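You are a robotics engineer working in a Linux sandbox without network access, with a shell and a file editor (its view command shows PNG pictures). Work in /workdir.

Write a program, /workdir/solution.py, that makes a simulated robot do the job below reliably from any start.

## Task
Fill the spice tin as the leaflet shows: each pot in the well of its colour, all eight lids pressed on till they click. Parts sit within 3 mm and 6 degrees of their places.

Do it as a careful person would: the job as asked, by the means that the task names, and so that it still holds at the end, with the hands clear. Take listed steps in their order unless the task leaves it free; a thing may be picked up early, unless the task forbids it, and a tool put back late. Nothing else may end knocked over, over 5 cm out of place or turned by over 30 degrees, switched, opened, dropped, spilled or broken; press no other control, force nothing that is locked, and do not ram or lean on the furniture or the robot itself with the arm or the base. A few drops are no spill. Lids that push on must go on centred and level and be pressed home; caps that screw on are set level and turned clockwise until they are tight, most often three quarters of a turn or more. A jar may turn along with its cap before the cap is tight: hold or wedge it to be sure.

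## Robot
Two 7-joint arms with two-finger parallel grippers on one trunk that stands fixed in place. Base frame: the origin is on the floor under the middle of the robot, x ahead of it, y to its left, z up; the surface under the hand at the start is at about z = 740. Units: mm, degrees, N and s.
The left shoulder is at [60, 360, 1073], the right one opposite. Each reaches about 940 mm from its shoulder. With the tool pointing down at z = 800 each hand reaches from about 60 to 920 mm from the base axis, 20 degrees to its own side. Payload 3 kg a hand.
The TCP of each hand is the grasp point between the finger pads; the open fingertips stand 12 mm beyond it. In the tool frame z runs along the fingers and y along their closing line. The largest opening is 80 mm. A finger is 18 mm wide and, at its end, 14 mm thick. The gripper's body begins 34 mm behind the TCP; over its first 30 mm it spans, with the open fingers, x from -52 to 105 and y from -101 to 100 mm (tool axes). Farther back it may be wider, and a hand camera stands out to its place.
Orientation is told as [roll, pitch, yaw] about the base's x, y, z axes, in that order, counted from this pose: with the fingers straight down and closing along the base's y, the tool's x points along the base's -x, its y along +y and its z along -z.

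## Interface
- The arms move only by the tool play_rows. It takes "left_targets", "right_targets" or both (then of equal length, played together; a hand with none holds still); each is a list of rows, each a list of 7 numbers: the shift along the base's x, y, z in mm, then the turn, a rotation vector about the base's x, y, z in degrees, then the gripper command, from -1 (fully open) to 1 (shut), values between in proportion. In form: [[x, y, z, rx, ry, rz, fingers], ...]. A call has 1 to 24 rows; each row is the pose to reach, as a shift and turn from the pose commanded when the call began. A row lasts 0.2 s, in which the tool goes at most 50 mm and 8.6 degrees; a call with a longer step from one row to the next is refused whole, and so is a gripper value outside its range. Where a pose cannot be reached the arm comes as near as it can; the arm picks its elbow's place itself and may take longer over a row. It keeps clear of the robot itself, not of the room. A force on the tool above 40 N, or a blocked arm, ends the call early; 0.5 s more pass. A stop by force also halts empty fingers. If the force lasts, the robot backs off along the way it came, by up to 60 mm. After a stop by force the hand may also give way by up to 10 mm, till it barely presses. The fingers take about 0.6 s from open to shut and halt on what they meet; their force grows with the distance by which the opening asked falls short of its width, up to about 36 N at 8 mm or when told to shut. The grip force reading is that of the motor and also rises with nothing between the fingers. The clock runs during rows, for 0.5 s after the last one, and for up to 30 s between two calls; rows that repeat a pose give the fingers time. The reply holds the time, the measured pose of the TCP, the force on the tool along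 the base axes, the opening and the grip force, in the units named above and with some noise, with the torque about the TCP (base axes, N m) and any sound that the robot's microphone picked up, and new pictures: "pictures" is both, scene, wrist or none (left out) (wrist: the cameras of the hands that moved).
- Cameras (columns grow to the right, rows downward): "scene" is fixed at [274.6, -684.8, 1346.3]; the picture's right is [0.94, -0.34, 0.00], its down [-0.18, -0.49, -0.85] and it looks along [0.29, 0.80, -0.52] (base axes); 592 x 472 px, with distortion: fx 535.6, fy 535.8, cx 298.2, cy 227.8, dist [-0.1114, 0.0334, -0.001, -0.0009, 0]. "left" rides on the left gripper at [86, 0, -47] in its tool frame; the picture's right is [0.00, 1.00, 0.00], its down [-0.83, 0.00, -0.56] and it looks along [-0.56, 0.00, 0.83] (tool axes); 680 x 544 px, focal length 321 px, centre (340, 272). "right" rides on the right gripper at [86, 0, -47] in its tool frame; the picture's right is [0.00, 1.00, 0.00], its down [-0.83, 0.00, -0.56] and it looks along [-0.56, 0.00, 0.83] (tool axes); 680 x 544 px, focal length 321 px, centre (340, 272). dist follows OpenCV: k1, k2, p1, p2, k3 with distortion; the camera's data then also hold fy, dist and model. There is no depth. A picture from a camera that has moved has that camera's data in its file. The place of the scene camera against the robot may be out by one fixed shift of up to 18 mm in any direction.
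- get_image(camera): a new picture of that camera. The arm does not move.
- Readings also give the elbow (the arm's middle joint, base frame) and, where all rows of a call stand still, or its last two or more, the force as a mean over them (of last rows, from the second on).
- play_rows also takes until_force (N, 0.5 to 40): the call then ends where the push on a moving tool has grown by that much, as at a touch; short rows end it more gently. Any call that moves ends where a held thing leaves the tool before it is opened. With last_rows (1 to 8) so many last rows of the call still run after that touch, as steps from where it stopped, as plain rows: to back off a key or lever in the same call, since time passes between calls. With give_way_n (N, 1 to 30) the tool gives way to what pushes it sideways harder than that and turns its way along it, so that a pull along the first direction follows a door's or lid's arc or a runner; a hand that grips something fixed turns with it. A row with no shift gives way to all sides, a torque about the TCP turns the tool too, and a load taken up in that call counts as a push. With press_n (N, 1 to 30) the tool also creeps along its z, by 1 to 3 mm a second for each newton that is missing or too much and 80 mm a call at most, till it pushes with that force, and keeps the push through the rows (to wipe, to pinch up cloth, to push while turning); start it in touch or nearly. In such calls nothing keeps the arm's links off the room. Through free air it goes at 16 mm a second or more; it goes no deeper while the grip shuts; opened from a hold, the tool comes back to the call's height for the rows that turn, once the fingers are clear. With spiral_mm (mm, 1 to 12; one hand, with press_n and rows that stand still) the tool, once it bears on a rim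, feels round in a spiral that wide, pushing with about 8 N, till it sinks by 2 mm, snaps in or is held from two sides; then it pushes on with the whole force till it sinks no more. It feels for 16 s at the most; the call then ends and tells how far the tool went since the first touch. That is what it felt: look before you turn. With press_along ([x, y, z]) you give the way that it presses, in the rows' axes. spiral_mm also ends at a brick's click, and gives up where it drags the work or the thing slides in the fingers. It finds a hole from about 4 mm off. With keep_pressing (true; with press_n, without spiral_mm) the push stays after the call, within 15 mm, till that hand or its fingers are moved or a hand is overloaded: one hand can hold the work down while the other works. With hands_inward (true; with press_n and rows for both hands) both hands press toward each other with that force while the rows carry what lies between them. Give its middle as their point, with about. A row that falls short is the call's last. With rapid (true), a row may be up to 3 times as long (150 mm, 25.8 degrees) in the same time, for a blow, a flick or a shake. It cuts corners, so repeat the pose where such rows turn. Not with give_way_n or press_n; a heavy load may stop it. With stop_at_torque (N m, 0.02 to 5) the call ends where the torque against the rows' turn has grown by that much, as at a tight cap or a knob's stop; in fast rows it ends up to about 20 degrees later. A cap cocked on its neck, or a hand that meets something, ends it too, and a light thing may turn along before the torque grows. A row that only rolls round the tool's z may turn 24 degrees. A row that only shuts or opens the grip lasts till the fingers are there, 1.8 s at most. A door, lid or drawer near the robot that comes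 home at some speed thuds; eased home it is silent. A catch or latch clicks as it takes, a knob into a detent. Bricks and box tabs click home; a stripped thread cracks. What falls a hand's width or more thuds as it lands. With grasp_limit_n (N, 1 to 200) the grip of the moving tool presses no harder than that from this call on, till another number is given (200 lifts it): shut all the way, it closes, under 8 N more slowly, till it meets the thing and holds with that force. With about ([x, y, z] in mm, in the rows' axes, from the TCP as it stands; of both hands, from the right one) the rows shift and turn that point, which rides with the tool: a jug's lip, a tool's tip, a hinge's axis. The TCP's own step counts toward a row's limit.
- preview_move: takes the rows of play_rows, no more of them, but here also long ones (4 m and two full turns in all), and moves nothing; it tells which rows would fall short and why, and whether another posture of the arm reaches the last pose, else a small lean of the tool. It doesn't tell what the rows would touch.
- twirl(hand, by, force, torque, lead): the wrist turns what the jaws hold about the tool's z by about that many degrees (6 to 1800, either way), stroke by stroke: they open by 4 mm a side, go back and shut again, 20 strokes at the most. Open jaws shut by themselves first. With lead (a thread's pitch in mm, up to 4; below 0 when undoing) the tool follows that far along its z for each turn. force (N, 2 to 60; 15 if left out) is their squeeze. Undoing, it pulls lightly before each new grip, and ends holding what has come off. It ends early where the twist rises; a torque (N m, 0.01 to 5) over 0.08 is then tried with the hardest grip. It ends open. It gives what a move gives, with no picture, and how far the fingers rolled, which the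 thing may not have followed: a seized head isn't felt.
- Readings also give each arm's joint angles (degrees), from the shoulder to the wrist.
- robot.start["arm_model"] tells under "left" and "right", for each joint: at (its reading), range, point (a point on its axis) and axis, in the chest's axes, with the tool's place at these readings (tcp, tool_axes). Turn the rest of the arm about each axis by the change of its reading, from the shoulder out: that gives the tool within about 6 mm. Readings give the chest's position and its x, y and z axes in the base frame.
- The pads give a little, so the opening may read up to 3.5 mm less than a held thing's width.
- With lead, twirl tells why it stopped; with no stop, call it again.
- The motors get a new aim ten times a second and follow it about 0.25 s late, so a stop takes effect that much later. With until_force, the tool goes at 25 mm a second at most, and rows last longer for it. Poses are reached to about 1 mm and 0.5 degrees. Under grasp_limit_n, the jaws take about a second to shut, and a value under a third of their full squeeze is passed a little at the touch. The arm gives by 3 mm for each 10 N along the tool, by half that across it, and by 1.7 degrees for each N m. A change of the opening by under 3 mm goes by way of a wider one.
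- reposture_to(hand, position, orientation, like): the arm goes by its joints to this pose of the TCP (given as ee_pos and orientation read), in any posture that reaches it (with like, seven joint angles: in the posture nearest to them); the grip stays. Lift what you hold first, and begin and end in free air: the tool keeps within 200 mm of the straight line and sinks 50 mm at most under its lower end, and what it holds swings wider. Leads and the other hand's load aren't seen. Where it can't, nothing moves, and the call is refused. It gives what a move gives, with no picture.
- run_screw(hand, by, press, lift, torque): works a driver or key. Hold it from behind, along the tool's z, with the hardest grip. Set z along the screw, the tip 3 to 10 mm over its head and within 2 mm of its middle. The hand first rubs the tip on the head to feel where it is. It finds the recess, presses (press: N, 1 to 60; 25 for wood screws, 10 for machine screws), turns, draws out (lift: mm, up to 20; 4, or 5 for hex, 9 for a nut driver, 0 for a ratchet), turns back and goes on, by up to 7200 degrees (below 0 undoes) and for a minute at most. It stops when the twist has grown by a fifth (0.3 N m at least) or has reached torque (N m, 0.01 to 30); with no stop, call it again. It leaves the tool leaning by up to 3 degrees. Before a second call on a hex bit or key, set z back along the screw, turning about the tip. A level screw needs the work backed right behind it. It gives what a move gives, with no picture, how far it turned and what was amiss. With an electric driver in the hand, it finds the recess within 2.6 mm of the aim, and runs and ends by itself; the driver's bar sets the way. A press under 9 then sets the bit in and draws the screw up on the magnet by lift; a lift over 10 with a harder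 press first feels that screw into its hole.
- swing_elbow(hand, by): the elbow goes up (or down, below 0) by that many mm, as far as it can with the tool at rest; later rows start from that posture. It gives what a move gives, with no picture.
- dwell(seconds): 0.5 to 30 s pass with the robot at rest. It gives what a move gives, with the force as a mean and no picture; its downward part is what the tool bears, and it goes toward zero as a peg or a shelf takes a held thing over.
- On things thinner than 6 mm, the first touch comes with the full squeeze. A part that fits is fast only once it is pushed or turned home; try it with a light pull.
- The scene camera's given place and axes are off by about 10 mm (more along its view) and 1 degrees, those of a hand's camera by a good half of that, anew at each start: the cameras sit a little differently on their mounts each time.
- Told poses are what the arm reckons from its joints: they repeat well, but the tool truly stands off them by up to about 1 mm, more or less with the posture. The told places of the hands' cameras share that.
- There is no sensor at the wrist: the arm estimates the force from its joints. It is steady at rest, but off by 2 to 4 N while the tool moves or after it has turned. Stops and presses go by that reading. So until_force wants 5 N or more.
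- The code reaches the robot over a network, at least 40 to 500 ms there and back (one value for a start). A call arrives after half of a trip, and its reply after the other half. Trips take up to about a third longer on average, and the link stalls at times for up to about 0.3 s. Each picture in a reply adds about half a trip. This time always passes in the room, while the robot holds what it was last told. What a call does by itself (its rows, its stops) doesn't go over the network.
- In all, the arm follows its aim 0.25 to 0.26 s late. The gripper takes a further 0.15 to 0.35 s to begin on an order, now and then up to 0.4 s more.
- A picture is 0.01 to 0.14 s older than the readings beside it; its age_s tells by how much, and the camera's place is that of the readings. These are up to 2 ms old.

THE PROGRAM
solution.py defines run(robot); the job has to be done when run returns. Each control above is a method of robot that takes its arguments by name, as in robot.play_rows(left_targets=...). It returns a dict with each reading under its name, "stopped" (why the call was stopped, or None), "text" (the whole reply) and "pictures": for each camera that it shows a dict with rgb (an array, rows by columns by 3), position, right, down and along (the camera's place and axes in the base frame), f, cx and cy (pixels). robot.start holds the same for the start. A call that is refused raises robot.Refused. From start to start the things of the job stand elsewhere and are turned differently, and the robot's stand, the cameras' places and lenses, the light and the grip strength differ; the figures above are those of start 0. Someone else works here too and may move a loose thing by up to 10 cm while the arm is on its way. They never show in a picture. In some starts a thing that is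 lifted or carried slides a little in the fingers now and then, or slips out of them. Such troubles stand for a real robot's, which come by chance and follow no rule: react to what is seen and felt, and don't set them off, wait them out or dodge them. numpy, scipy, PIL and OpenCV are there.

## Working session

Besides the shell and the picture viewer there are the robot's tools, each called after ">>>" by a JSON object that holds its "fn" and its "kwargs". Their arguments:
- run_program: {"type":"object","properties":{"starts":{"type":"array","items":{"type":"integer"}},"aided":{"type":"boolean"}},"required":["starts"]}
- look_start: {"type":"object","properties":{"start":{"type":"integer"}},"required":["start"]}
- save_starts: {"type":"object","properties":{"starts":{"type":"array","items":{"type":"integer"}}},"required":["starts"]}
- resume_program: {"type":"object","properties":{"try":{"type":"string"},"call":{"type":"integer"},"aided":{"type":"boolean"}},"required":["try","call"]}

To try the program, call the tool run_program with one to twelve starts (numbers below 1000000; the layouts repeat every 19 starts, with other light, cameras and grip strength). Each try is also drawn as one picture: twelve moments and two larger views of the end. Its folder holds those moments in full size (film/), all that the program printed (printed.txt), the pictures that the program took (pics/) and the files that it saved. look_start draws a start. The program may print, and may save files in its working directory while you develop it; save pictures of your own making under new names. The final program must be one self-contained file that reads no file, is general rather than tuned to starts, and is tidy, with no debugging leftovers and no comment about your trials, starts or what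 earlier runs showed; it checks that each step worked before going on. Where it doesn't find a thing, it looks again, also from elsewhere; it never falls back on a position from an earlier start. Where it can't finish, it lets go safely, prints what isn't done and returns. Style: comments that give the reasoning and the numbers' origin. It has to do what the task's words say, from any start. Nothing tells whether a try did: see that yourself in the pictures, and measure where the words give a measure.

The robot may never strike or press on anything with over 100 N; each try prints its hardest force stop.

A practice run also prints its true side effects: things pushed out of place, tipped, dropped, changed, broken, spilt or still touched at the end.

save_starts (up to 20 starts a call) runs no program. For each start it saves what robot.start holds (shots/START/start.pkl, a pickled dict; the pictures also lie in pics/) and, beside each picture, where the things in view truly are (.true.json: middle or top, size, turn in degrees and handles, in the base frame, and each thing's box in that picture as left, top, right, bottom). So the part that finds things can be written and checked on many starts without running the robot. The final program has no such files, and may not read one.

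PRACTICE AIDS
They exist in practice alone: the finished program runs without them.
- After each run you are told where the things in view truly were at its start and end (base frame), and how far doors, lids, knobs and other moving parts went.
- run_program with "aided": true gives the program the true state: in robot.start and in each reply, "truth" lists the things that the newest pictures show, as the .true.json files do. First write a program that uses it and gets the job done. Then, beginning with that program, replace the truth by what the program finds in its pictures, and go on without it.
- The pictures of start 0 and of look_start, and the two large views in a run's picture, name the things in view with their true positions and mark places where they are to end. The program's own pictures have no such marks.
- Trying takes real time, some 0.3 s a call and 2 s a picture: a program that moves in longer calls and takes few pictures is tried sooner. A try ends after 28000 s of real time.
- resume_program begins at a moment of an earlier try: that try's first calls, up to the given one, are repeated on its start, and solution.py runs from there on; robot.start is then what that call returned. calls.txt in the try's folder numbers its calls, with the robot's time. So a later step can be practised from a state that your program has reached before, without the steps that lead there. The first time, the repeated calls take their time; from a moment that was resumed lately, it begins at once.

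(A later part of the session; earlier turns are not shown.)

```bash
cd /workdir; cat src/d_plan.py src/e_arm.py
```

```text
# ------------------------------------------------------------------------------ planning

SHOULDERS = {"left": np.array([60.0, 360, 1073]), "right": np.array([60.0, -360, 1073])}
SIDES = {"left": 1, "right": -1}
PARKED = {side: np.array([340.0, sign * 370, 1080]) for side, sign in SIDES.items()}
FLANGE = 207.0          # from the TCP up the hand's axis to the level of the wrist
HANDS_APART = 290.0     # nearer to the parked hand than this, the robot holds the other one back
ROOMY = 12.0            # a clearance beyond which more is no better


def hull_points(corners, spacing):
    """Points on the bottom and the sides of a piece given by its lower and upper rectangle."""
    def between(a, b, step=spacing):
        return np.linspace(a, b, int(np.ceil(np.linalg.norm(b - a, axis=-1).max() / step)) + 1)

    def ring(level, step):
        return np.vstack([between(a, b, step) for a, b in zip(level, np.roll(level, 1, 0))])

    lower, upper = np.reshape(corners, (2, 4, 3))
    bottom = between(between(lower[0], lower[1]), between(lower[3], lower[2])).reshape(-1, 3)
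    edge = ring(lower, 4)               # so close that the tin's thin wall cannot pass between them
    return np.unique(np.vstack([edge, bottom, *(ring(level, spacing) for level in between(lower, upper))]), axis=0)


# Palm, cable box, camera, its stalk, back of the hand and last link, each drawn 3 wider and 1 lower than measured.
BODY_PIECES = [slab(-23, 23, -104, 104, 33) + slab(-23, 23, -104, 104, 80),
               slab(25, 55, -21, 21, 44) + slab(25, 55, -21, 21, 83),
               slab(-111, -69, -16, 16, 47) + slab(-111, -69, -16, 16, 82),
               slab(-72, -28, -9, 9, 68) + slab(-72, -28, -9, 9, 69),
               slab(-35, 35, -104, 104, 88) + slab(-35, 35, -104, 104, 100),
               slab(-46, 46, -30, 30, 100) + slab(-52, 52, -30, 30, 200)]
FINGER_POINTS = np.vstack([hull_points(piece, 5) for piece in finger_pieces(0.01)])
BODY_POINTS = np.vstack([hull_points(piece, 8) for piece in BODY_PIECES])


def hand_points(R, p, gaps):
    """Surface points of the hand for each of many poses and openings."""
    fingers = FINGER_POINTS + np.multiply.outer(gaps / 2, np.sign(FINGER_POINTS) * Y)
    R = np.swapaxes(R, 1, 2)
    return np.concatenate([fingers @ R, BODY_POINTS @ R], 1) + p[:, None]


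def clearance(R, p, gaps, things, room=None):
    """The hand's least distance from the things and the room, for each of many poses."""
    if len(p) > 200:                    # in batches, to spare memory
        return np.concatenate([clearance(R[i:i + 200], p[i:i + 200], gaps[i:i + 200], things, room)
                               for i in range(0, len(p), 200)])
    points = hand_points(R, p, gaps)
    least = np.full(len(p), ROOMY)
    if room:
        least = np.minimum(least, room.clearance(points).min(1))
    ceiling = max(thing.middle[2] + thing.shape.height for thing in things) + ROOMY
    owner, points = np.nonzero(points[..., 2] < ceiling)[0], points[points[..., 2] < ceiling]
    for thing in things:
        span = thing.shape.radius + 2 * ROOMY
        if apart(p.T, thing.middle).min() < span + 130:
            top = thing.shape.height + ROOMY
            near = (points @ thing.pose.R[:, 2] < thing.pose.p @ thing.pose.R[:, 2] + top)
            near[near] = apart(points[near].T, thing.middle) < span
            np.minimum.at(least, owner[near], distance_to(thing, points[near]))
    return least


def wrist_turn(side, yaw, p):
    """The last joint's angle (range -209 to 119) at which the hand has this yaw at this place."""
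    return wrap(SIDES[side] * (yaw - heading((p - SHOULDERS[side]).T)) + 45) - 45


def wrist_of(side, flange, axis):
    """The wrist's place, its hinge (pointing left) and the forearm's direction, with the elbow up.

    From the arm model: the wrist is 88 beside the hand's axis, upper arm and forearm span 327
    and 393, and the forearm's own axis runs 12 degrees steeper than its span.
    """
    forearm = SHOULDERS[side] - flange
    left = np.cross(forearm, Z)
    for _ in range(3):
        hinge = unit(np.cross(forearm, axis))
        hinge *= np.sign(dot(hinge, left))[:, None]
        wrist = flange + 88 * np.cross(axis, hinge)
        stretch = np.linalg.norm(SHOULDERS[side] - wrist, axis=1, keepdims=True)
        back = (SHOULDERS[side] - wrist) / stretch
        bend = np.arccos(np.clip((stretch ** 2 + 393 ** 2 - 327 ** 2) / (2 * 393 * stretch), -1, 1)) + np.radians(12)
        forearm = back * np.cos(bend) + unit(Z - back * back[:, 2:]) * np.sin(bend)
    return wrist, hinge, forearm


def strain(side, R, p, things=()):
    """The cost of many hand poses for one arm: infinite where it cannot take them."""
    axis = R[:, :, 2]
    flange = p + FLANGE * axis
    wrist, hinge, forearm = wrist_of(side, flange, axis)
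    stretch = np.linalg.norm(wrist - SHOULDERS[side], axis=1)
    bend = heading((dot(forearm, axis), dot(np.cross(forearm, axis), hinge)))       # its range ends at -33
    possible = (stretch < 715) & (apart(wrist.T, SHOULDERS[side]) > 235) & (bend > -25) & (axis[:, 2] > 0.2)
    possible &= apart(flange.T, PARKED[side] * (1, -1, 1)) > HANDS_APART
    # The last joint's angle: as paths reckon it, from the hand's yaw, and as it is.
    twist = wrist_turn(side, heading((R[:, 0, 0] + R[:, 1, 1], R[:, 1, 0] - R[:, 0, 1])), p)
    possible &= abs(twist + 45) < 170
    twist += wrap(SIDES[side] * heading((dot(hinge, R[:, :, 1]), dot(hinge, R[:, :, 0]))) - twist)
    possible &= abs(twist + 45) < 146
    # The wrist's housing is a drum, 55 in radius at the most, that stands out by 110 toward the robot's middle.
    for out, radius in ((0, 62), (55, 62), (110, 50)):
        underside = wrist - SIDES[side] * out * hinge - radius * Z
        possible &= underside[:, 2] > BOARD + 20
        for thing in things:
            possible &= distance_to(thing, underside, girth=radius * (not thing.fallen)) > 0
    # A steep lean has to bend away from the forearm; sideways or back, it flips the wrist over.
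    steep = np.maximum(np.degrees(np.arccos(axis[:, 2].clip(-1, 1))) - 35, 0) / 10
    awkward = 8 * (1 - dot(hinge, unit(np.cross(forearm, Z))) ** 2) + (np.maximum(30 - bend, 0) / 10) ** 2
    return np.where(possible, (np.maximum(stretch - 690, 0) / 14) ** 2 + (twist / 150) ** 2 + steep * awkward, np.inf)


class Grasps:
    """Ways to hold a part, as arrays: the hand's pose in its frame, width, the hand's lean, cost."""

    def __init__(self, rows):
        self.R, self.p, self.width, self.lean, self.cost = (np.array(column, float) for column in zip(*rows))

    def clear_of(self, thing):
        """Those in which nothing but the pads comes near the thing."""
        fits = clearance(thing.pose.R @ self.R, thing.pose.apply(self.p), self.width + 4, [thing]) > 1.2
        return Grasps(itertools.compress(zip(self.R, self.p, self.width, self.lean, self.cost), fits))

    def pose(self, i):
        return Pose(self.p[i], self.R[i])


def standing_grasps(shape, *holds):
    """The ways to hold a part that stands.

    A hold is (point between the pads, lowest level for the fingertips, width, turns of the hand
    about the part's axis, greatest lean, reluctance). The hand leans only about its closing
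    line, so that the pads stay flat on the part.
    """
    rows = []
    for point, lowest, width, spins, most, reluctance in holds:
        for lean, spin in itertools.product(range(-most, most + 1, 5), spins):
            R, a = turn(spin * Z) @ turn(lean * Y), np.radians(abs(lean))
            p = point + R[:, 2] * (FINGERTIP + (lowest - point[2] + 9 * np.sin(a)) / np.cos(a))
            blind = (min(lean + 10, 0) / 8) ** 2                # leaning back, the camera sees parts edge-on
            rows.append((R, p, width, lean, reluctance + abs(lean) / 9 + (lean / 20) ** 2 + blind))
    return Grasps(rows).clear_of(Thing("", shape, Pose()))


ALL_ROUND = range(0, 360, 4)


def measure_grasps(shape):
    """By the handle if possible, else by the bowl, above the 4 mm ring that it goes into."""
    top, radius = shape.height, shape.tubes[0, 3]
    return standing_grasps(shape, ((0, 0, top - 1), 5.5, 2 * radius, ALL_ROUND, 45, 3),
                           *[((x, 0, top - 1), top - 7, 10.7, (0, 180), 35, x / 50) for x in (36, 48, 60, 76)])


GRASPS = {POT: standing_grasps(POT, ((0, 0, 32), 25, 50, ALL_ROUND, 25, 0), ((0, 0, 35), 31, 50, ALL_ROUND, 0, 6)),
          POT_LID: standing_grasps(POT_LID, ((0, 0, 21.5), 11, 17, ALL_ROUND, 25, 0)),
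          PLATE: standing_grasps(PLATE, ((0, 0, 18), 6, 22, ALL_ROUND, 20, 0)),
          BIG_LID: standing_grasps(BIG_LID, ((0, 0, 42), 31, 30, ALL_ROUND, 20, 0)),
          PURPLE: measure_grasps(PURPLE), STEEL: measure_grasps(STEEL)}
WIDE, NARROW = 18.0, 5.0        # how much wider than the part the fingers open: at ease, and when cramped


# The round body of each part that can fall over: diameter, height, and the level to grip across.
BODIES = {POT: (50, 38, 22), POT_LID: (55, 8.5, 4.5), PURPLE: (40, 15, 9), STEEL: (28, 11, 6)}
RELEASE_LEANS = np.arange(-50, 66, 5)
RELEASES = turn(np.outer(RELEASE_LEANS, Y))


def release_costs(shape, R, p):
    """For many grasps and each of the RELEASES: how far from standing the part is, and the TCP's height."""
    up = RELEASES[:, 2] @ np.swapaxes(R, 1, 2)                  # in the part's frame
    heights = up @ shape.points[::3].T - up @ p[:, :, None]
    level = np.maximum(-heights.min(2), 3 - (np.r_[FINGER_POINTS, BODY_POINTS] @ RELEASES[:, 2].T).min(0))
    tilt = np.degrees(np.arccos(up[..., 2].clip(-1, 1)))
    return (tilt / 20) ** 2 + (RELEASE_LEANS / 40) ** 2 + (level + heights.mean(2)) / 4, level


def fallen_grasps(thing):
    """Ways to hold a fallen part, across its body or by its two faces; cheap ones let it be stood up."""
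    diameter, height, level = BODIES[thing.shape]
    vertical, rows = thing.pose.R[2], []
    for closing in (*towards(heading(vertical) + np.arange(0, 360, 10)), Z, -Z):
        if abs(closing @ vertical) < 0.4:                       # steeper, the palm would meet the table
            up = unit(vertical - (closing @ vertical) * closing)
            point, width = (height / 2 * Z + (diameter / 2 - 10) * up, height) if closing[2] else (level * Z, diameter)
            for lean in range(-50, 51, 5):
                R = np.c_[np.cross(closing, up), closing, up] @ turn(lean * Y)
                most = 1 / np.max(abs(up @ R) / (6.5, 1, 10.3))  # the point has to stay on the pads
                rows += [(R, point + rise * up, width, lean, rise / 3 + (lean / 35) ** 2) for rise in (3, 7, most)]
    grasps = Grasps(rows).clear_of(thing)
    grasps.cost += release_costs(thing.shape, grasps.R, grasps.p)[0].min(1)
    return grasps


def rough_grasps(thing, tin):
    """Upright grips, at any turn, near the middle of a part that lies too cramped for a proper one."""
    diameter, height, _ = BODIES[thing.shape]
    radii, angles, levels = grid(np.linspace(0, diameter / 2, 9), range(0, 360, 6), np.linspace(0, height, 13)).T
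    body = thing.pose.apply(radii[:, None] * towards(angles) + np.outer(levels, Z))
    middle, rows = body.mean(0), []
    for R in attitudes(heading(middle - tin.pose.p) + np.arange(0, 360, 7.5)):
        x, y, z = ((body - middle) @ R).T
        for aside, rise in itertools.product(range(-12, 13, 4), range(8, 23, 2)):
            between = y[(abs(x - aside) < 11) & (z > rise - FINGERTIP - 2)]
            if len(between):
                hold = thing.pose.inverse() @ Pose(middle + R @ (aside, (between.min() + between.max()) / 2, rise), R)
                rows.append((hold.R, hold.p, np.ptp(between), 0, abs(aside) / 3 + (rise / 6) ** 2 + np.ptp(y) / 3))
    return Grasps(rows).clear_of(thing)


def lined_up(load, gap):
    """The load once the squeeze has turned its faces, or else its flanks, flat against the pads."""
    diameter, height, _ = BODIES[load.shape]
    axis, middle = load.pose.R[:, 2], load.pose.apply(height / 2 * Z)
    goal = unit(axis * (Y if gap < (diameter + height) / 2 else X + Z))
    swing = turn(np.degrees(np.arccos(min(axis @ goal, 1))) * unit(np.cross(axis, goal)))
    return load.at(Pose(middle * (X + Z), swing) @ load.pose.shifted(-middle))


def pot_drop(lean):
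    """The palm would meet the tin's rim: a pot is let go this high, already inside its well's ring."""
    return 5.5 + 0.32 * abs(lean)


def costs(R, p, gaps, things, room):
    """For each arm, the cost of many hand poses: strain, nearness to anything, and past trouble."""
    by_side = {side: strain(side, R, p, things) for side in SIDES}
    usable = np.isfinite(np.minimum(*by_side.values()))
    nearness = np.full(len(p), np.inf)
    if usable.any():
        free = clearance(R[usable], p[usable], gaps[usable], things, room)
        nearness[usable] = np.where(free > 0.8, 8 / np.maximum(free, 0.8), np.inf)
    for snag in room.snags:             # so that a retry goes about it otherwise; this trace is that of 25 degrees
        nearness += 3 * ((apart(p.T, snag.p) < 15) & ((R * snag.R).sum((1, 2)) > 2.8))
    return {side: value + nearness for side, value in by_side.items()}


def grasp_costs(thing, things, room, in_well=False, grasps=None):
    """The costs of all grasps of the thing where it is."""
    grasps = grasps or GRASPS[thing.shape]
    p = thing.pose.apply(grasps.p) + in_well * np.outer(pot_drop(grasps.lean), Z)
    return costs(thing.pose.R @ grasps.R, p, grasps.width + NARROW, things, room)


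def best_carry(shape, here, there):
    """The cheapest (cost, side, grasp) that serves at both ends; a round part may end at any turn."""
    grasps, options = GRASPS[shape], []
    for side in SIDES:
        arrival = there[side].copy()
        if shape.round:
            for lean in np.unique(grasps.lean):
                arrival[grasps.lean == lean] = arrival[grasps.lean == lean].min()
        total = here[side] + arrival + grasps.cost
        options.append((total.min(), side, total.argmin()))
    return min(options)


# -------------------------------------------------------------------------------- motion

TRAVEL_LEVEL = BOARD + RIM + 14         # hand and load stay above this on their way


class Setback(Exception):
    """A step did not work out; the job can go on after a fresh look."""


class Arm:
    def __init__(self, robot, side, readings):
        self.robot, self.side, self.readings = robot, side, readings    # both arms share the readings
        self.mount = NOMINAL_MOUNT
        self.opening = 80.0             # as commanded
        self.load = None                # the held thing, with its pose in the hand
        self.give = np.zeros(3)         # how far a press has left the hand behind its command
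        self.clicked = False

    @property
    def pose(self):
        angles = self.readings[self.side + "_orientation"]
        return Pose(self.readings[self.side + "_ee_pos"], Rotation.from_euler("xyz", angles, degrees=True).as_matrix())

    @property
    def gap(self):
        return self.readings[self.side + "_finger_gap"]

    def call(self, control, **arguments):
        self.readings.update(getattr(self.robot, control)(**arguments))
        self.clicked |= "snap" in self.readings["text"]
        if self.load and (self.gap < 2 or "left the tool" in self.readings["text"]):
            self.load = None
            raise Setback("it slipped out of the fingers")

    def look(self):
        self.call("get_image", camera=self.side)
        return View(self.readings["pictures"][self.side], self.pose.p, self.gap, self.mount)

    def play(self, poses, **options):
        """One call of rows. They count from the measured pose, which also takes out any sag."""
        start, self.give = self.pose.shifted(self.give), np.zeros(3)
        rows = [[*map(float, np.r_[pose.p - start.p, turn_vector(pose.R @ start.R.T)]), 1 - self.opening / 40]
                for pose in poses]
        try:
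            self.call("play_rows", **{self.side + "_targets": rows}, **options)
        except self.robot.Refused as refusal:
            raise Setback(f"a move was refused ({refusal})") from refusal

    def set_opening(self, opening):
        self.opening = float(min(opening, 80))
        self.play([self.pose] * 2)

    def path(self, start, end, step=None):
        """Rows on the straight line, turning the way that the last joint has room for."""
        def angles(pose):
            yaw = heading(pose.p - SHOULDERS[self.side]) + SIDES[self.side] * wrist_turn(self.side, pose.yaw, pose.p)
            return np.r_[turn_vector(pose.R @ turn(-yaw * Z))[:2], yaw]
        first, last, step = angles(start), angles(end), step or (25 if self.load else 36)
        count = int(max(np.linalg.norm(end.p - start.p) / step, np.linalg.norm(last - first) / 7)) + 1
        return [Pose(p, turn(a * (1, 1, 0)) @ turn(a * Z))
                for p, a in zip(np.linspace(start.p, end.p, count + 1), np.linspace(first, last, count + 1))][1:]

    def move(self, pose):
        self.follow(self.path(self.pose, pose))

    def follow(self, rows):
        """Through free air, where nothing should stop the arm."""
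        for i in range(0, len(rows), 12):
            self.play(rows[i:i + 12] + rows[-1:] * (i + 12 >= len(rows)))
            if self.readings["stopped"]:
                raise Setback(f"the {self.side} arm was stopped ({self.readings['stopped']})")
            if len(rows) > 4:
                self.keep_elbow_up()
        if np.linalg.norm(self.pose.p - rows[-1].p) > 5:
            raise Setback(f"the {self.side} arm fell short")

    def keep_elbow_up(self):
        """Left to itself the elbow drifts sideways, where it could meet the wall."""
        shoulder = SHOULDERS[self.side]
        sideways = towards(heading(self.pose.apply(FLANGE * Z) - shoulder) + 90)
        if abs((self.readings[self.side + "_elbow"] - shoulder) @ sideways) > 55:
            with contextlib.suppress(self.robot.Refused):
                self.call("swing_elbow", hand=self.side, by=150)

    def over(self, pose):
        """The pose raised, if need be, until hand and load are above the tin."""
        low = hand_points(pose.R[None], pose.p[None], np.array([max(self.gap, self.opening)]))[..., 2].min()
        if self.load:                   # it may have swung in the fingers, by up to 20 degrees
            low = min(low, pose.apply(self.load.points)[:, 2].min() - self.load.shape.radius / 3)
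        return pose.shifted(max(TRAVEL_LEVEL - low, 0) * Z)

    def travel(self, pose):
        """Straight up, then across to above the pose."""
        start = self.over(self.pose)
        self.follow(self.path(self.pose, start) + [self.over(row) for row in self.path(start, self.over(pose))])

    def feel_to(self, pose, force=8, step=5):
        """Go slowly toward the pose and stop at a touch; return how much of the way is left."""
        way = np.linalg.norm(pose.p - self.pose.p)
        self.play(self.path(self.pose, pose, max(step, way / 23)), until_force=force)
        rest = pose.p - self.pose.p
        if not self.readings["stopped"] and "out of reach" not in self.readings["text"] and 1.5 < np.linalg.norm(rest) < 20:
            self.give = rest
        return np.linalg.norm(rest)

    def let_go(self):
        """Open just enough, rise, and return what was held, with its pose in the room."""
        thing, self.load = self.load.at(self.pose @ self.load.pose), None
        self.set_opening(self.gap + NARROW)
        self.move(self.over(self.pose.shifted(75 * Z)))
        return thing

    @property
    def flipped(self):
        """Whether a steep lean has turned the forearm over, which the planner does not reckon with."""
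        return abs(self.readings[self.side + "_joint angles"][4]) > 100

    def park(self):
        if np.linalg.norm(self.pose.p - PARKED[self.side]) > 10:
            self.travel(Pose(PARKED[self.side]))
        if self.flipped:
            with contextlib.suppress(self.robot.Refused):
                self.call("reposture_to", hand=self.side, position=PARKED[self.side].tolist(),
                          orientation=[0, 0, 0], like=[0, -45, 0, 160, 0, 60, 0])
```

```bash
cd /workdir; sed -n 1,330p src/f_job.py
```

```text
# ------------------------------------------------------------------------------- the job

# A lid's skirt, and the force with which it is pressed: they were heard to click at 5 and 13 N.
PRESSES = {POT_LID: (6, 14), BIG_LID: (10, 23)}


class Slot:
    """A place for a thing of this name, in the tin or on the part in another slot."""

    def __init__(self, name, shape, at, on=None, label=None):
        self.name, self.shape, self.at, self.on, self.label = name, shape, np.array(at), on, label or name
        self.filled = False

    @property
    def seat(self):
        """The part's pose in the tin's frame."""
        return self.on.seat.shifted(self.at) if self.on else Pose(self.at)


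class Job:
    def __init__(self, robot):
        readings = dict(robot.start)
        self.arms = {side: Arm(robot, side, readings) for side in SIDES}
        self.arm = self.arms["left"]    # the one at work
        self.tin = self.room = None
        self.scans = itertools.count()
        self.slid = np.zeros(3)         # how far the tin has been slid out of the way
        self.loose = []                 # the parts found so far that are neither held nor in their slots
        self.pots = [Slot(name, POT, at + WELL_FLOOR * Z, label=name + " pot") for name, at in WELLS.items()]
        self.lids = [Slot("pot lid", POT_LID, LID_SEAT * Z, pot, pot.label + "'s lid") for pot in self.pots]
        self.plate = Slot("inner plate", PLATE, LEDGE * Z)
        self.measures = [Slot("purple measure", PURPLE, (*PURPLE_RING, PLATE_TOP), self.plate),
                         Slot("steel measure", STEEL, (*STEEL_RING, PLATE_TOP), self.plate)]
        self.big_lid = Slot("big lid", BIG_LID, BIG_LID_SEAT * Z)
        self.slots = [*self.pots, *self.lids, self.plate, *self.measures, self.big_lid]

    # What is where

    def part_in(self, slot):
        return Thing(slot.name, slot.shape, self.tin.pose @ slot.seat)

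    def seated(self):
        return [self.part_in(slot) for slot in self.slots if slot.filled]

    def others(self, thing=None):
        return [other for other in (self.tin, *self.seated(), *self.loose) if other is not thing]

    def in_tin(self, thing):
        return apart(thing.middle, self.tin.pose.p) < TIN.radius

    def use(self, side):
        """That arm, with the other one out of its way."""
        for arm in self.arms.values():
            if arm.side != side or arm.flipped:
                arm.park()
        self.arm = self.arms[side]
        return self.arm

    # Looking

    def get_bearings(self):
        """Calibrate both cameras and find tin and board, from high above the table's near edge."""
        views = []
        for spread in (0, 60):
            for side, sign in SIDES.items():
                arm, own = self.use(side), []
                arm.set_opening(80)
                for x, y, z, pitch in ((500, 300, 1120, 10), (560, 240, 1080, 22), (560, 100, 1100, 5)):
                    arm.travel(Pose((x + spread, sign * (y - spread), z), turn(pitch * Y)))
                    own.append(arm.look())
                self.calibrate(arm, own)
                views += own
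            for tin in search([TIN], views):
                self.tin = Thing("tin", TIN, turned_by_colour(tin, nearest_views(views, tin.middle)).pose)
                self.room = Room(views, tin)
                return views
        raise Setback("the tin is not to be seen")

    def calibrate(self, arm, views):
        mount, value = find_mount(views)
        if value < LIKELY:
            raise Setback(f"the {arm.side} camera does not show its fingers")
        arm.mount = mount
        for view in views:
            view.set_mount(mount)

    def scan(self, points, times, views=()):
        """Take pictures until each point is in so many of them, counting the given ones."""
        def sees(view):
            sight = view.camera.p - points
            return view.shows(points, [self.tin]) & (np.linalg.norm(sight, axis=1) < np.minimum(430, 1.5 * sight[:, 2]))

        lacking = np.full(len(points), times) - sum(sees(view) for view in views)
        offset = 25 * towards(137 * next(self.scans))           # no two scans look from the same places
        poses = [Pose(offset + (x, y, 990), turn(yaw * Z) @ turn(pitch * Y))
                 for x in range(480, 841, 60) for y in self.room.middle[1] + np.arange(-420, 421, 70)
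                 for yaw, pitch in ((0, 20), (0, 0), (0, -15), (-75, 0), (75, 0))]
        R, p = np.array([pose.R for pose in poses]), np.array([pose.p for pose in poses])
        options = []
        for side, cost in costs(R, p, np.full(len(p), 80), [self.tin], self.room).items():
            arm = self.arms[side]
            arm.set_opening(80)
            trial = arm.look()
            for i in np.flatnonzero(cost < 2):
                trial.camera = poses[i] @ arm.mount
                options.append((side, poses[i], sees(trial)))
        chosen = []
        while options:
            side, pose, seen = max(options, key=lambda option: lacking.clip(0) @ option[2] / (1 + abs(option[1].yaw) / 300))
            if lacking.clip(0) @ seen < 0.015 * len(points):
                break
            chosen.append((side, pose))
            lacking -= seen
            options = [option for option in options if apart(option[1].p, pose.p) > 1]
        fresh = []
        for side, pose in sorted(chosen, key=lambda entry: (entry[0], entry[1].p[1])):
            self.use(side).travel(pose)
            fresh.append(self.arms[side].look())
        return [*views, *fresh]

    def table_points(self, beside=170):
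        """Points over the board and this far to its front and sides; the table ends some 180 from it."""
        (x, y), (half_x, half_y) = self.room.middle, self.room.SIZE / 2
        return grid(np.arange(x + half_x, x - half_x - beside - 10, -30),
                    np.arange(y - half_y - beside, y + half_y + beside + 10, 30), [BOARD + 15])

    def missing(self):
        """The empty slots for which no part is known."""
        spare, slots = [thing.name for thing in self.loose], []
        for slot in self.slots:
            if not slot.filled:
                if slot.name in spare:
                    spare.remove(slot.name)
                else:
                    slots.append(slot)
        return slots

    def standing(self, views, **options):
        """The missing parts that the views show about upright: large ones first, as they bear small circles."""
        for large in (True, False):
            shapes = [slot.shape for slot in self.missing() if slot.shape.large == large]
            yield from search(shapes, views, self.others(), self.room.leaflet, **options)

    def blinkered(self, views):
        return [view.without(self.others(), self.room.edge_pieces()) for view in views]

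    def suspects(self, views, area):
        """What may be a missing part: standing on the table, on other things, or lying any way."""
        yield from self.standing(views)
        yield from self.standing(views, levels=BOARD + np.array([18, 42, 66, 90]))
        shapes = list(dict.fromkeys(slot.shape for slot in self.missing()))
        if not shapes:
            return
        views, guesses = self.blinkered(views), []
        spots = (area[:, None] * (1, 1, 0) + grid((-10, 0, 10), (-10, 0, 10), [TABLE])).reshape(-1, 3)
        plain = [view.without([], [thing.points for thing in self.loose if thing.shape.radius < 30]) for view in views]
        odd = unexplained(plain, spots[apart(spots.T, self.tin.pose.p) > TIN.radius + 10], 8)
        floors = {self.tin.pose.p[2] + WELL_FLOOR, *(thing.points[:, 2].max().round() - 10 for thing in self.seated())}
        inside = [np.r_[self.tin.pose.apply(0.8 * at)[:2], z] for at in WELLS.values() for z in sorted(floors)[-2:]]
        for shape in shapes:
            for spot in (spots.mean(0), *odd[:2]) if shape.large else (*odd, *inside):
                if apart(area.T, spot).min() < 40:
                    others = nearby(self.others(), spot, shape)
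                    near = nearest_views(views, spot + 20 * Z, () if shape.large else others)
                    guess = (propped if shape.large else tumbled)(shape, spot, near, others)
                    if shape.large or guess.points[:, 0].max() < self.room.leaflet:
                        guesses.append((support(guess, near, others), guess))
        guesses.sort(key=lambda entry: -entry[0])
        yield from (guess for value, guess in guesses[:4] if value > FAINT)

    def views_round(self, thing):
        """Close, slanting views of the thing from both of its ends and both sides, as far as the arms reach."""
        views, swerves = [], np.arange(-40, 41, 10)
        for angle in sorted(wrap(heading(thing.pose.R[:, 2]) + np.arange(0, 360, 90))):
            R, p = attitudes(angle + swerves), thing.middle - 40 * towards(angle + swerves)
            p[:, 2] = max(thing.middle[2] + 75, TRAVEL_LEVEL + FINGERTIP)
            cost, side, i = min((cost + abs(swerves[i]) / 8 + 3 * (side != self.arm.side), side, i)
                                for side, table in costs(R, p, np.full(len(p), 80), self.others(), self.room).items()
                                for i, cost in enumerate(table))
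            if cost < np.inf:
                self.use(side).travel(Pose(p[i], R[i]))
                views.append(self.arm.look())
        return views

    def add(self, thing):
        thing.name = next(slot.name for slot in self.missing() if slot.shape is thing.shape)
        self.loose.append(thing)

    def name_new_pots(self, old, views):
        names = {thing.name for thing in (*old, *self.seated())}
        name_pots([thing for thing in self.loose if thing.shape is POT and thing not in old],
                  [name for name in WELLS if name not in names], views, self.others())

    def confirm(self, suspect, views):
        """The part that is really there, or None. A small one gets a closer look, which adds to the views."""
        if suspect.shape.large:
            near = self.blinkered(nearest_views(views, suspect.middle))
            return suspect if support(suspect, near, self.others(), 300) > FAINT else None
        views += self.views_round(suspect)
        thing = identify(suspect, self.blinkered(views), self.others())
        return thing if thing and thing.middle[0] < self.room.leaflet else None

    def search_area(self, area):
        """Scan the area, forget what is no longer there, and check whatever may be a missing part."""
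        views = self.scan(area, 3)
        self.loose = [thing for thing in self.loose if not is_gone(thing, views, self.others(thing))]
        old = list(self.loose)
        for suspect in self.suspects(list(views), area):
            if any(slot.shape is suspect.shape for slot in self.missing()):
                thing = self.confirm(suspect, views)
                if thing:
                    self.add(thing)
        self.name_new_pots(old, views)

    def find_missing(self, near=None):
        """Search round where something was last; failing that, the whole table."""
        points = self.table_points()
        for area in ([] if near is None else [points[apart(points.T, near) < 170]]) + [points]:
            if self.missing() and len(area):
                self.search_area(area)

    def filled_tin(self):
        """The tin with all that sits in it, as one thing."""
        def gathered(kind):
            return np.vstack([getattr(TIN, kind)] + [getattr(slot.shape, kind) + tube(0, *slot.seat.p[[2, 2]], 0, slot.seat.p)
                                                     for slot in self.slots if slot.filled])
        return Thing("tin", Shape(gathered("tubes"), gathered("blocks")), self.tin.pose)

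    def track_tin(self, views, others=()):
        """Bring the tin's pose up to date; say whether it was seen about where it was."""
        views = nearest_views(views, self.tin.middle, count=3)
        seen = fit(self.filled_tin(), views, others, (5, 5, 0.5, 0, 0, 5), widths=(7, 5, 3, 2, 1.5, 1.5))
        if support(seen, views, others) < 0.3:
            return False
        self.tin.pose = seen.pose
        return True

    def views_of_tin(self, side=None):
        """Two close views of the tin, by the arm at work unless the other one is much nearer."""
        side = side or min(SIDES, key=lambda s: apart(self.tin.pose.p, SHOULDERS[s]) - 100 * (s == self.arm.side))
        arm, views = self.use(side), []
        out = heading(self.tin.pose.p - SHOULDERS[side])
        back = max(30, apart(self.tin.pose.p, SHOULDERS[side]) - 770)
        arm.set_opening(80)
        for yaw in (-35, 35):
            arm.travel(upright(self.tin.pose.p - back * towards(out) + 190 * Z, out + yaw))
            views.append(arm.look())
        return views

    def locate_tin(self, views):
        """Track the tin in these views; if it has been moved, seek its wall and then its turn."""
        covered = any(thing.shape.large and self.in_tin(thing) for thing in self.loose)
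        if self.track_tin(views, self.loose) or covered:
            return
        points = self.table_points()
        views = self.scan(points[apart(points.T, self.tin.pose.p) < 200], 2, views)
        for wall in search([TIN_WALL], views, self.loose):
            views = nearest_views(views, wall.middle)
            tin = spun(self.filled_tin().at(upright(wall.pose.p)), views)
            if not self.plate.filled:
                tin = turned_by_colour(tin, views, [slot.name for slot in self.pots if slot.filled])
            self.tin.pose = tin.pose
        if not self.track_tin(views, self.loose):
            raise Setback("the tin is not to be seen")

    def recheck(self, thing, views):
        """Refine a loose thing's pose in close views, unless it is hidden from them."""
        others, steps = self.others(thing), np.arange(-6, 6.1, 0.75)
        if sum(len(outline(thing, view, others)[0]) for view in views) < 55:
            return
        seen = best_shift(thing, grid(steps, steps, [0]), views, others)
        if not thing.shape.round:
            seen = best_turn(seen, attitudes(np.arange(-24, 24, 0.4)) @ seen.pose.R, views, others)
        seen = fit(seen, views, others, FLAT if thing.pose.tilt < 0.1 else (3, 3, 0.2, 0.5, 0.5, 3))
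        if support(seen, views, others) < FAINT:
            raise Setback("it is not where it was")
        thing.pose = seen.pose

    def check_load(self):
        """Find the load's pose in the hand from a new picture; return both."""
        arm, view = self.arm, self.arm.look()
        held = in_the_hand(arm.load, view, [self.tin])
        arm.load.pose = view.hand.inverse() @ held.pose
        return view, held

    def part_at(self, slot, views):
        """The part that the views show in or on the slot, or None."""
        self.track_tin(views, [self.part_in(slot)])
        return in_or_askew(self.part_in(slot), views, [self.tin, *self.seated()])

    def accept(self, thing, slot):
        """Mark the slot as filled if the thing sits in it within the task's 3 mm and 6 degrees."""
        due = self.part_in(slot)
        offset = due.pose.inverse() @ thing.pose
        if np.linalg.norm(thing.middle - due.middle) < 3 and offset.tilt < 6 and (slot.shape.round or abs(offset.yaw) < 6):
            slot.at = slot.at + offset.p * (1, 1, 0)
            slot.filled = True
        return slot.filled

    # Planning

    def plan(self, thing, slot):
        """The arm, the grasp and, if the slot cannot be served from where the thing is, a stopover."""
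        others = self.others(thing)
        here = grasp_costs(thing, others, self.room)
        there = grasp_costs(thing.at(self.tin.pose @ slot.seat), others, self.room, thing.shape is POT)
        cost, side, grasp = best_carry(thing.shape, here, there)
        best = cost, side, grasp, None
        if cost > 10 and all(min(table.min() for table in end.values()) < np.inf for end in (here, there)):
            for pose in self.stopovers(thing)[:10]:
                between = grasp_costs(thing.at(pose), others, self.room)
                first, side, grasp = best_carry(thing.shape, here, between)
                cost = max(first, best_carry(thing.shape, between, there)[0]) + 4
                if cost < best[0]:
                    best = cost, side, grasp, pose
        return best

    def stopovers(self, thing, side=None):
        """A few free, level places for the thing, the handiest first: for both arms, or close to the one."""
        sides, handy = ([side], 480) if side else (SIDES, 680)
        footprint = thing.shape.points[::5] * (1, 1, 0)
        others = [other for other in (self.tin, *self.loose) if other is not thing]
        yaws = (thing.pose.yaw,) if thing.shape.round else range(0, 360, 45)
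        options = []
        for x, y, yaw in itertools.product(range(420, 760, 20), range(-300, 451, 25), yaws):
            pose = upright((x, y, BOARD), yaw)
            outside = self.room.off_board(pose.apply(footprint))
            if outside.max() > -6:                              # not wholly on the board
```

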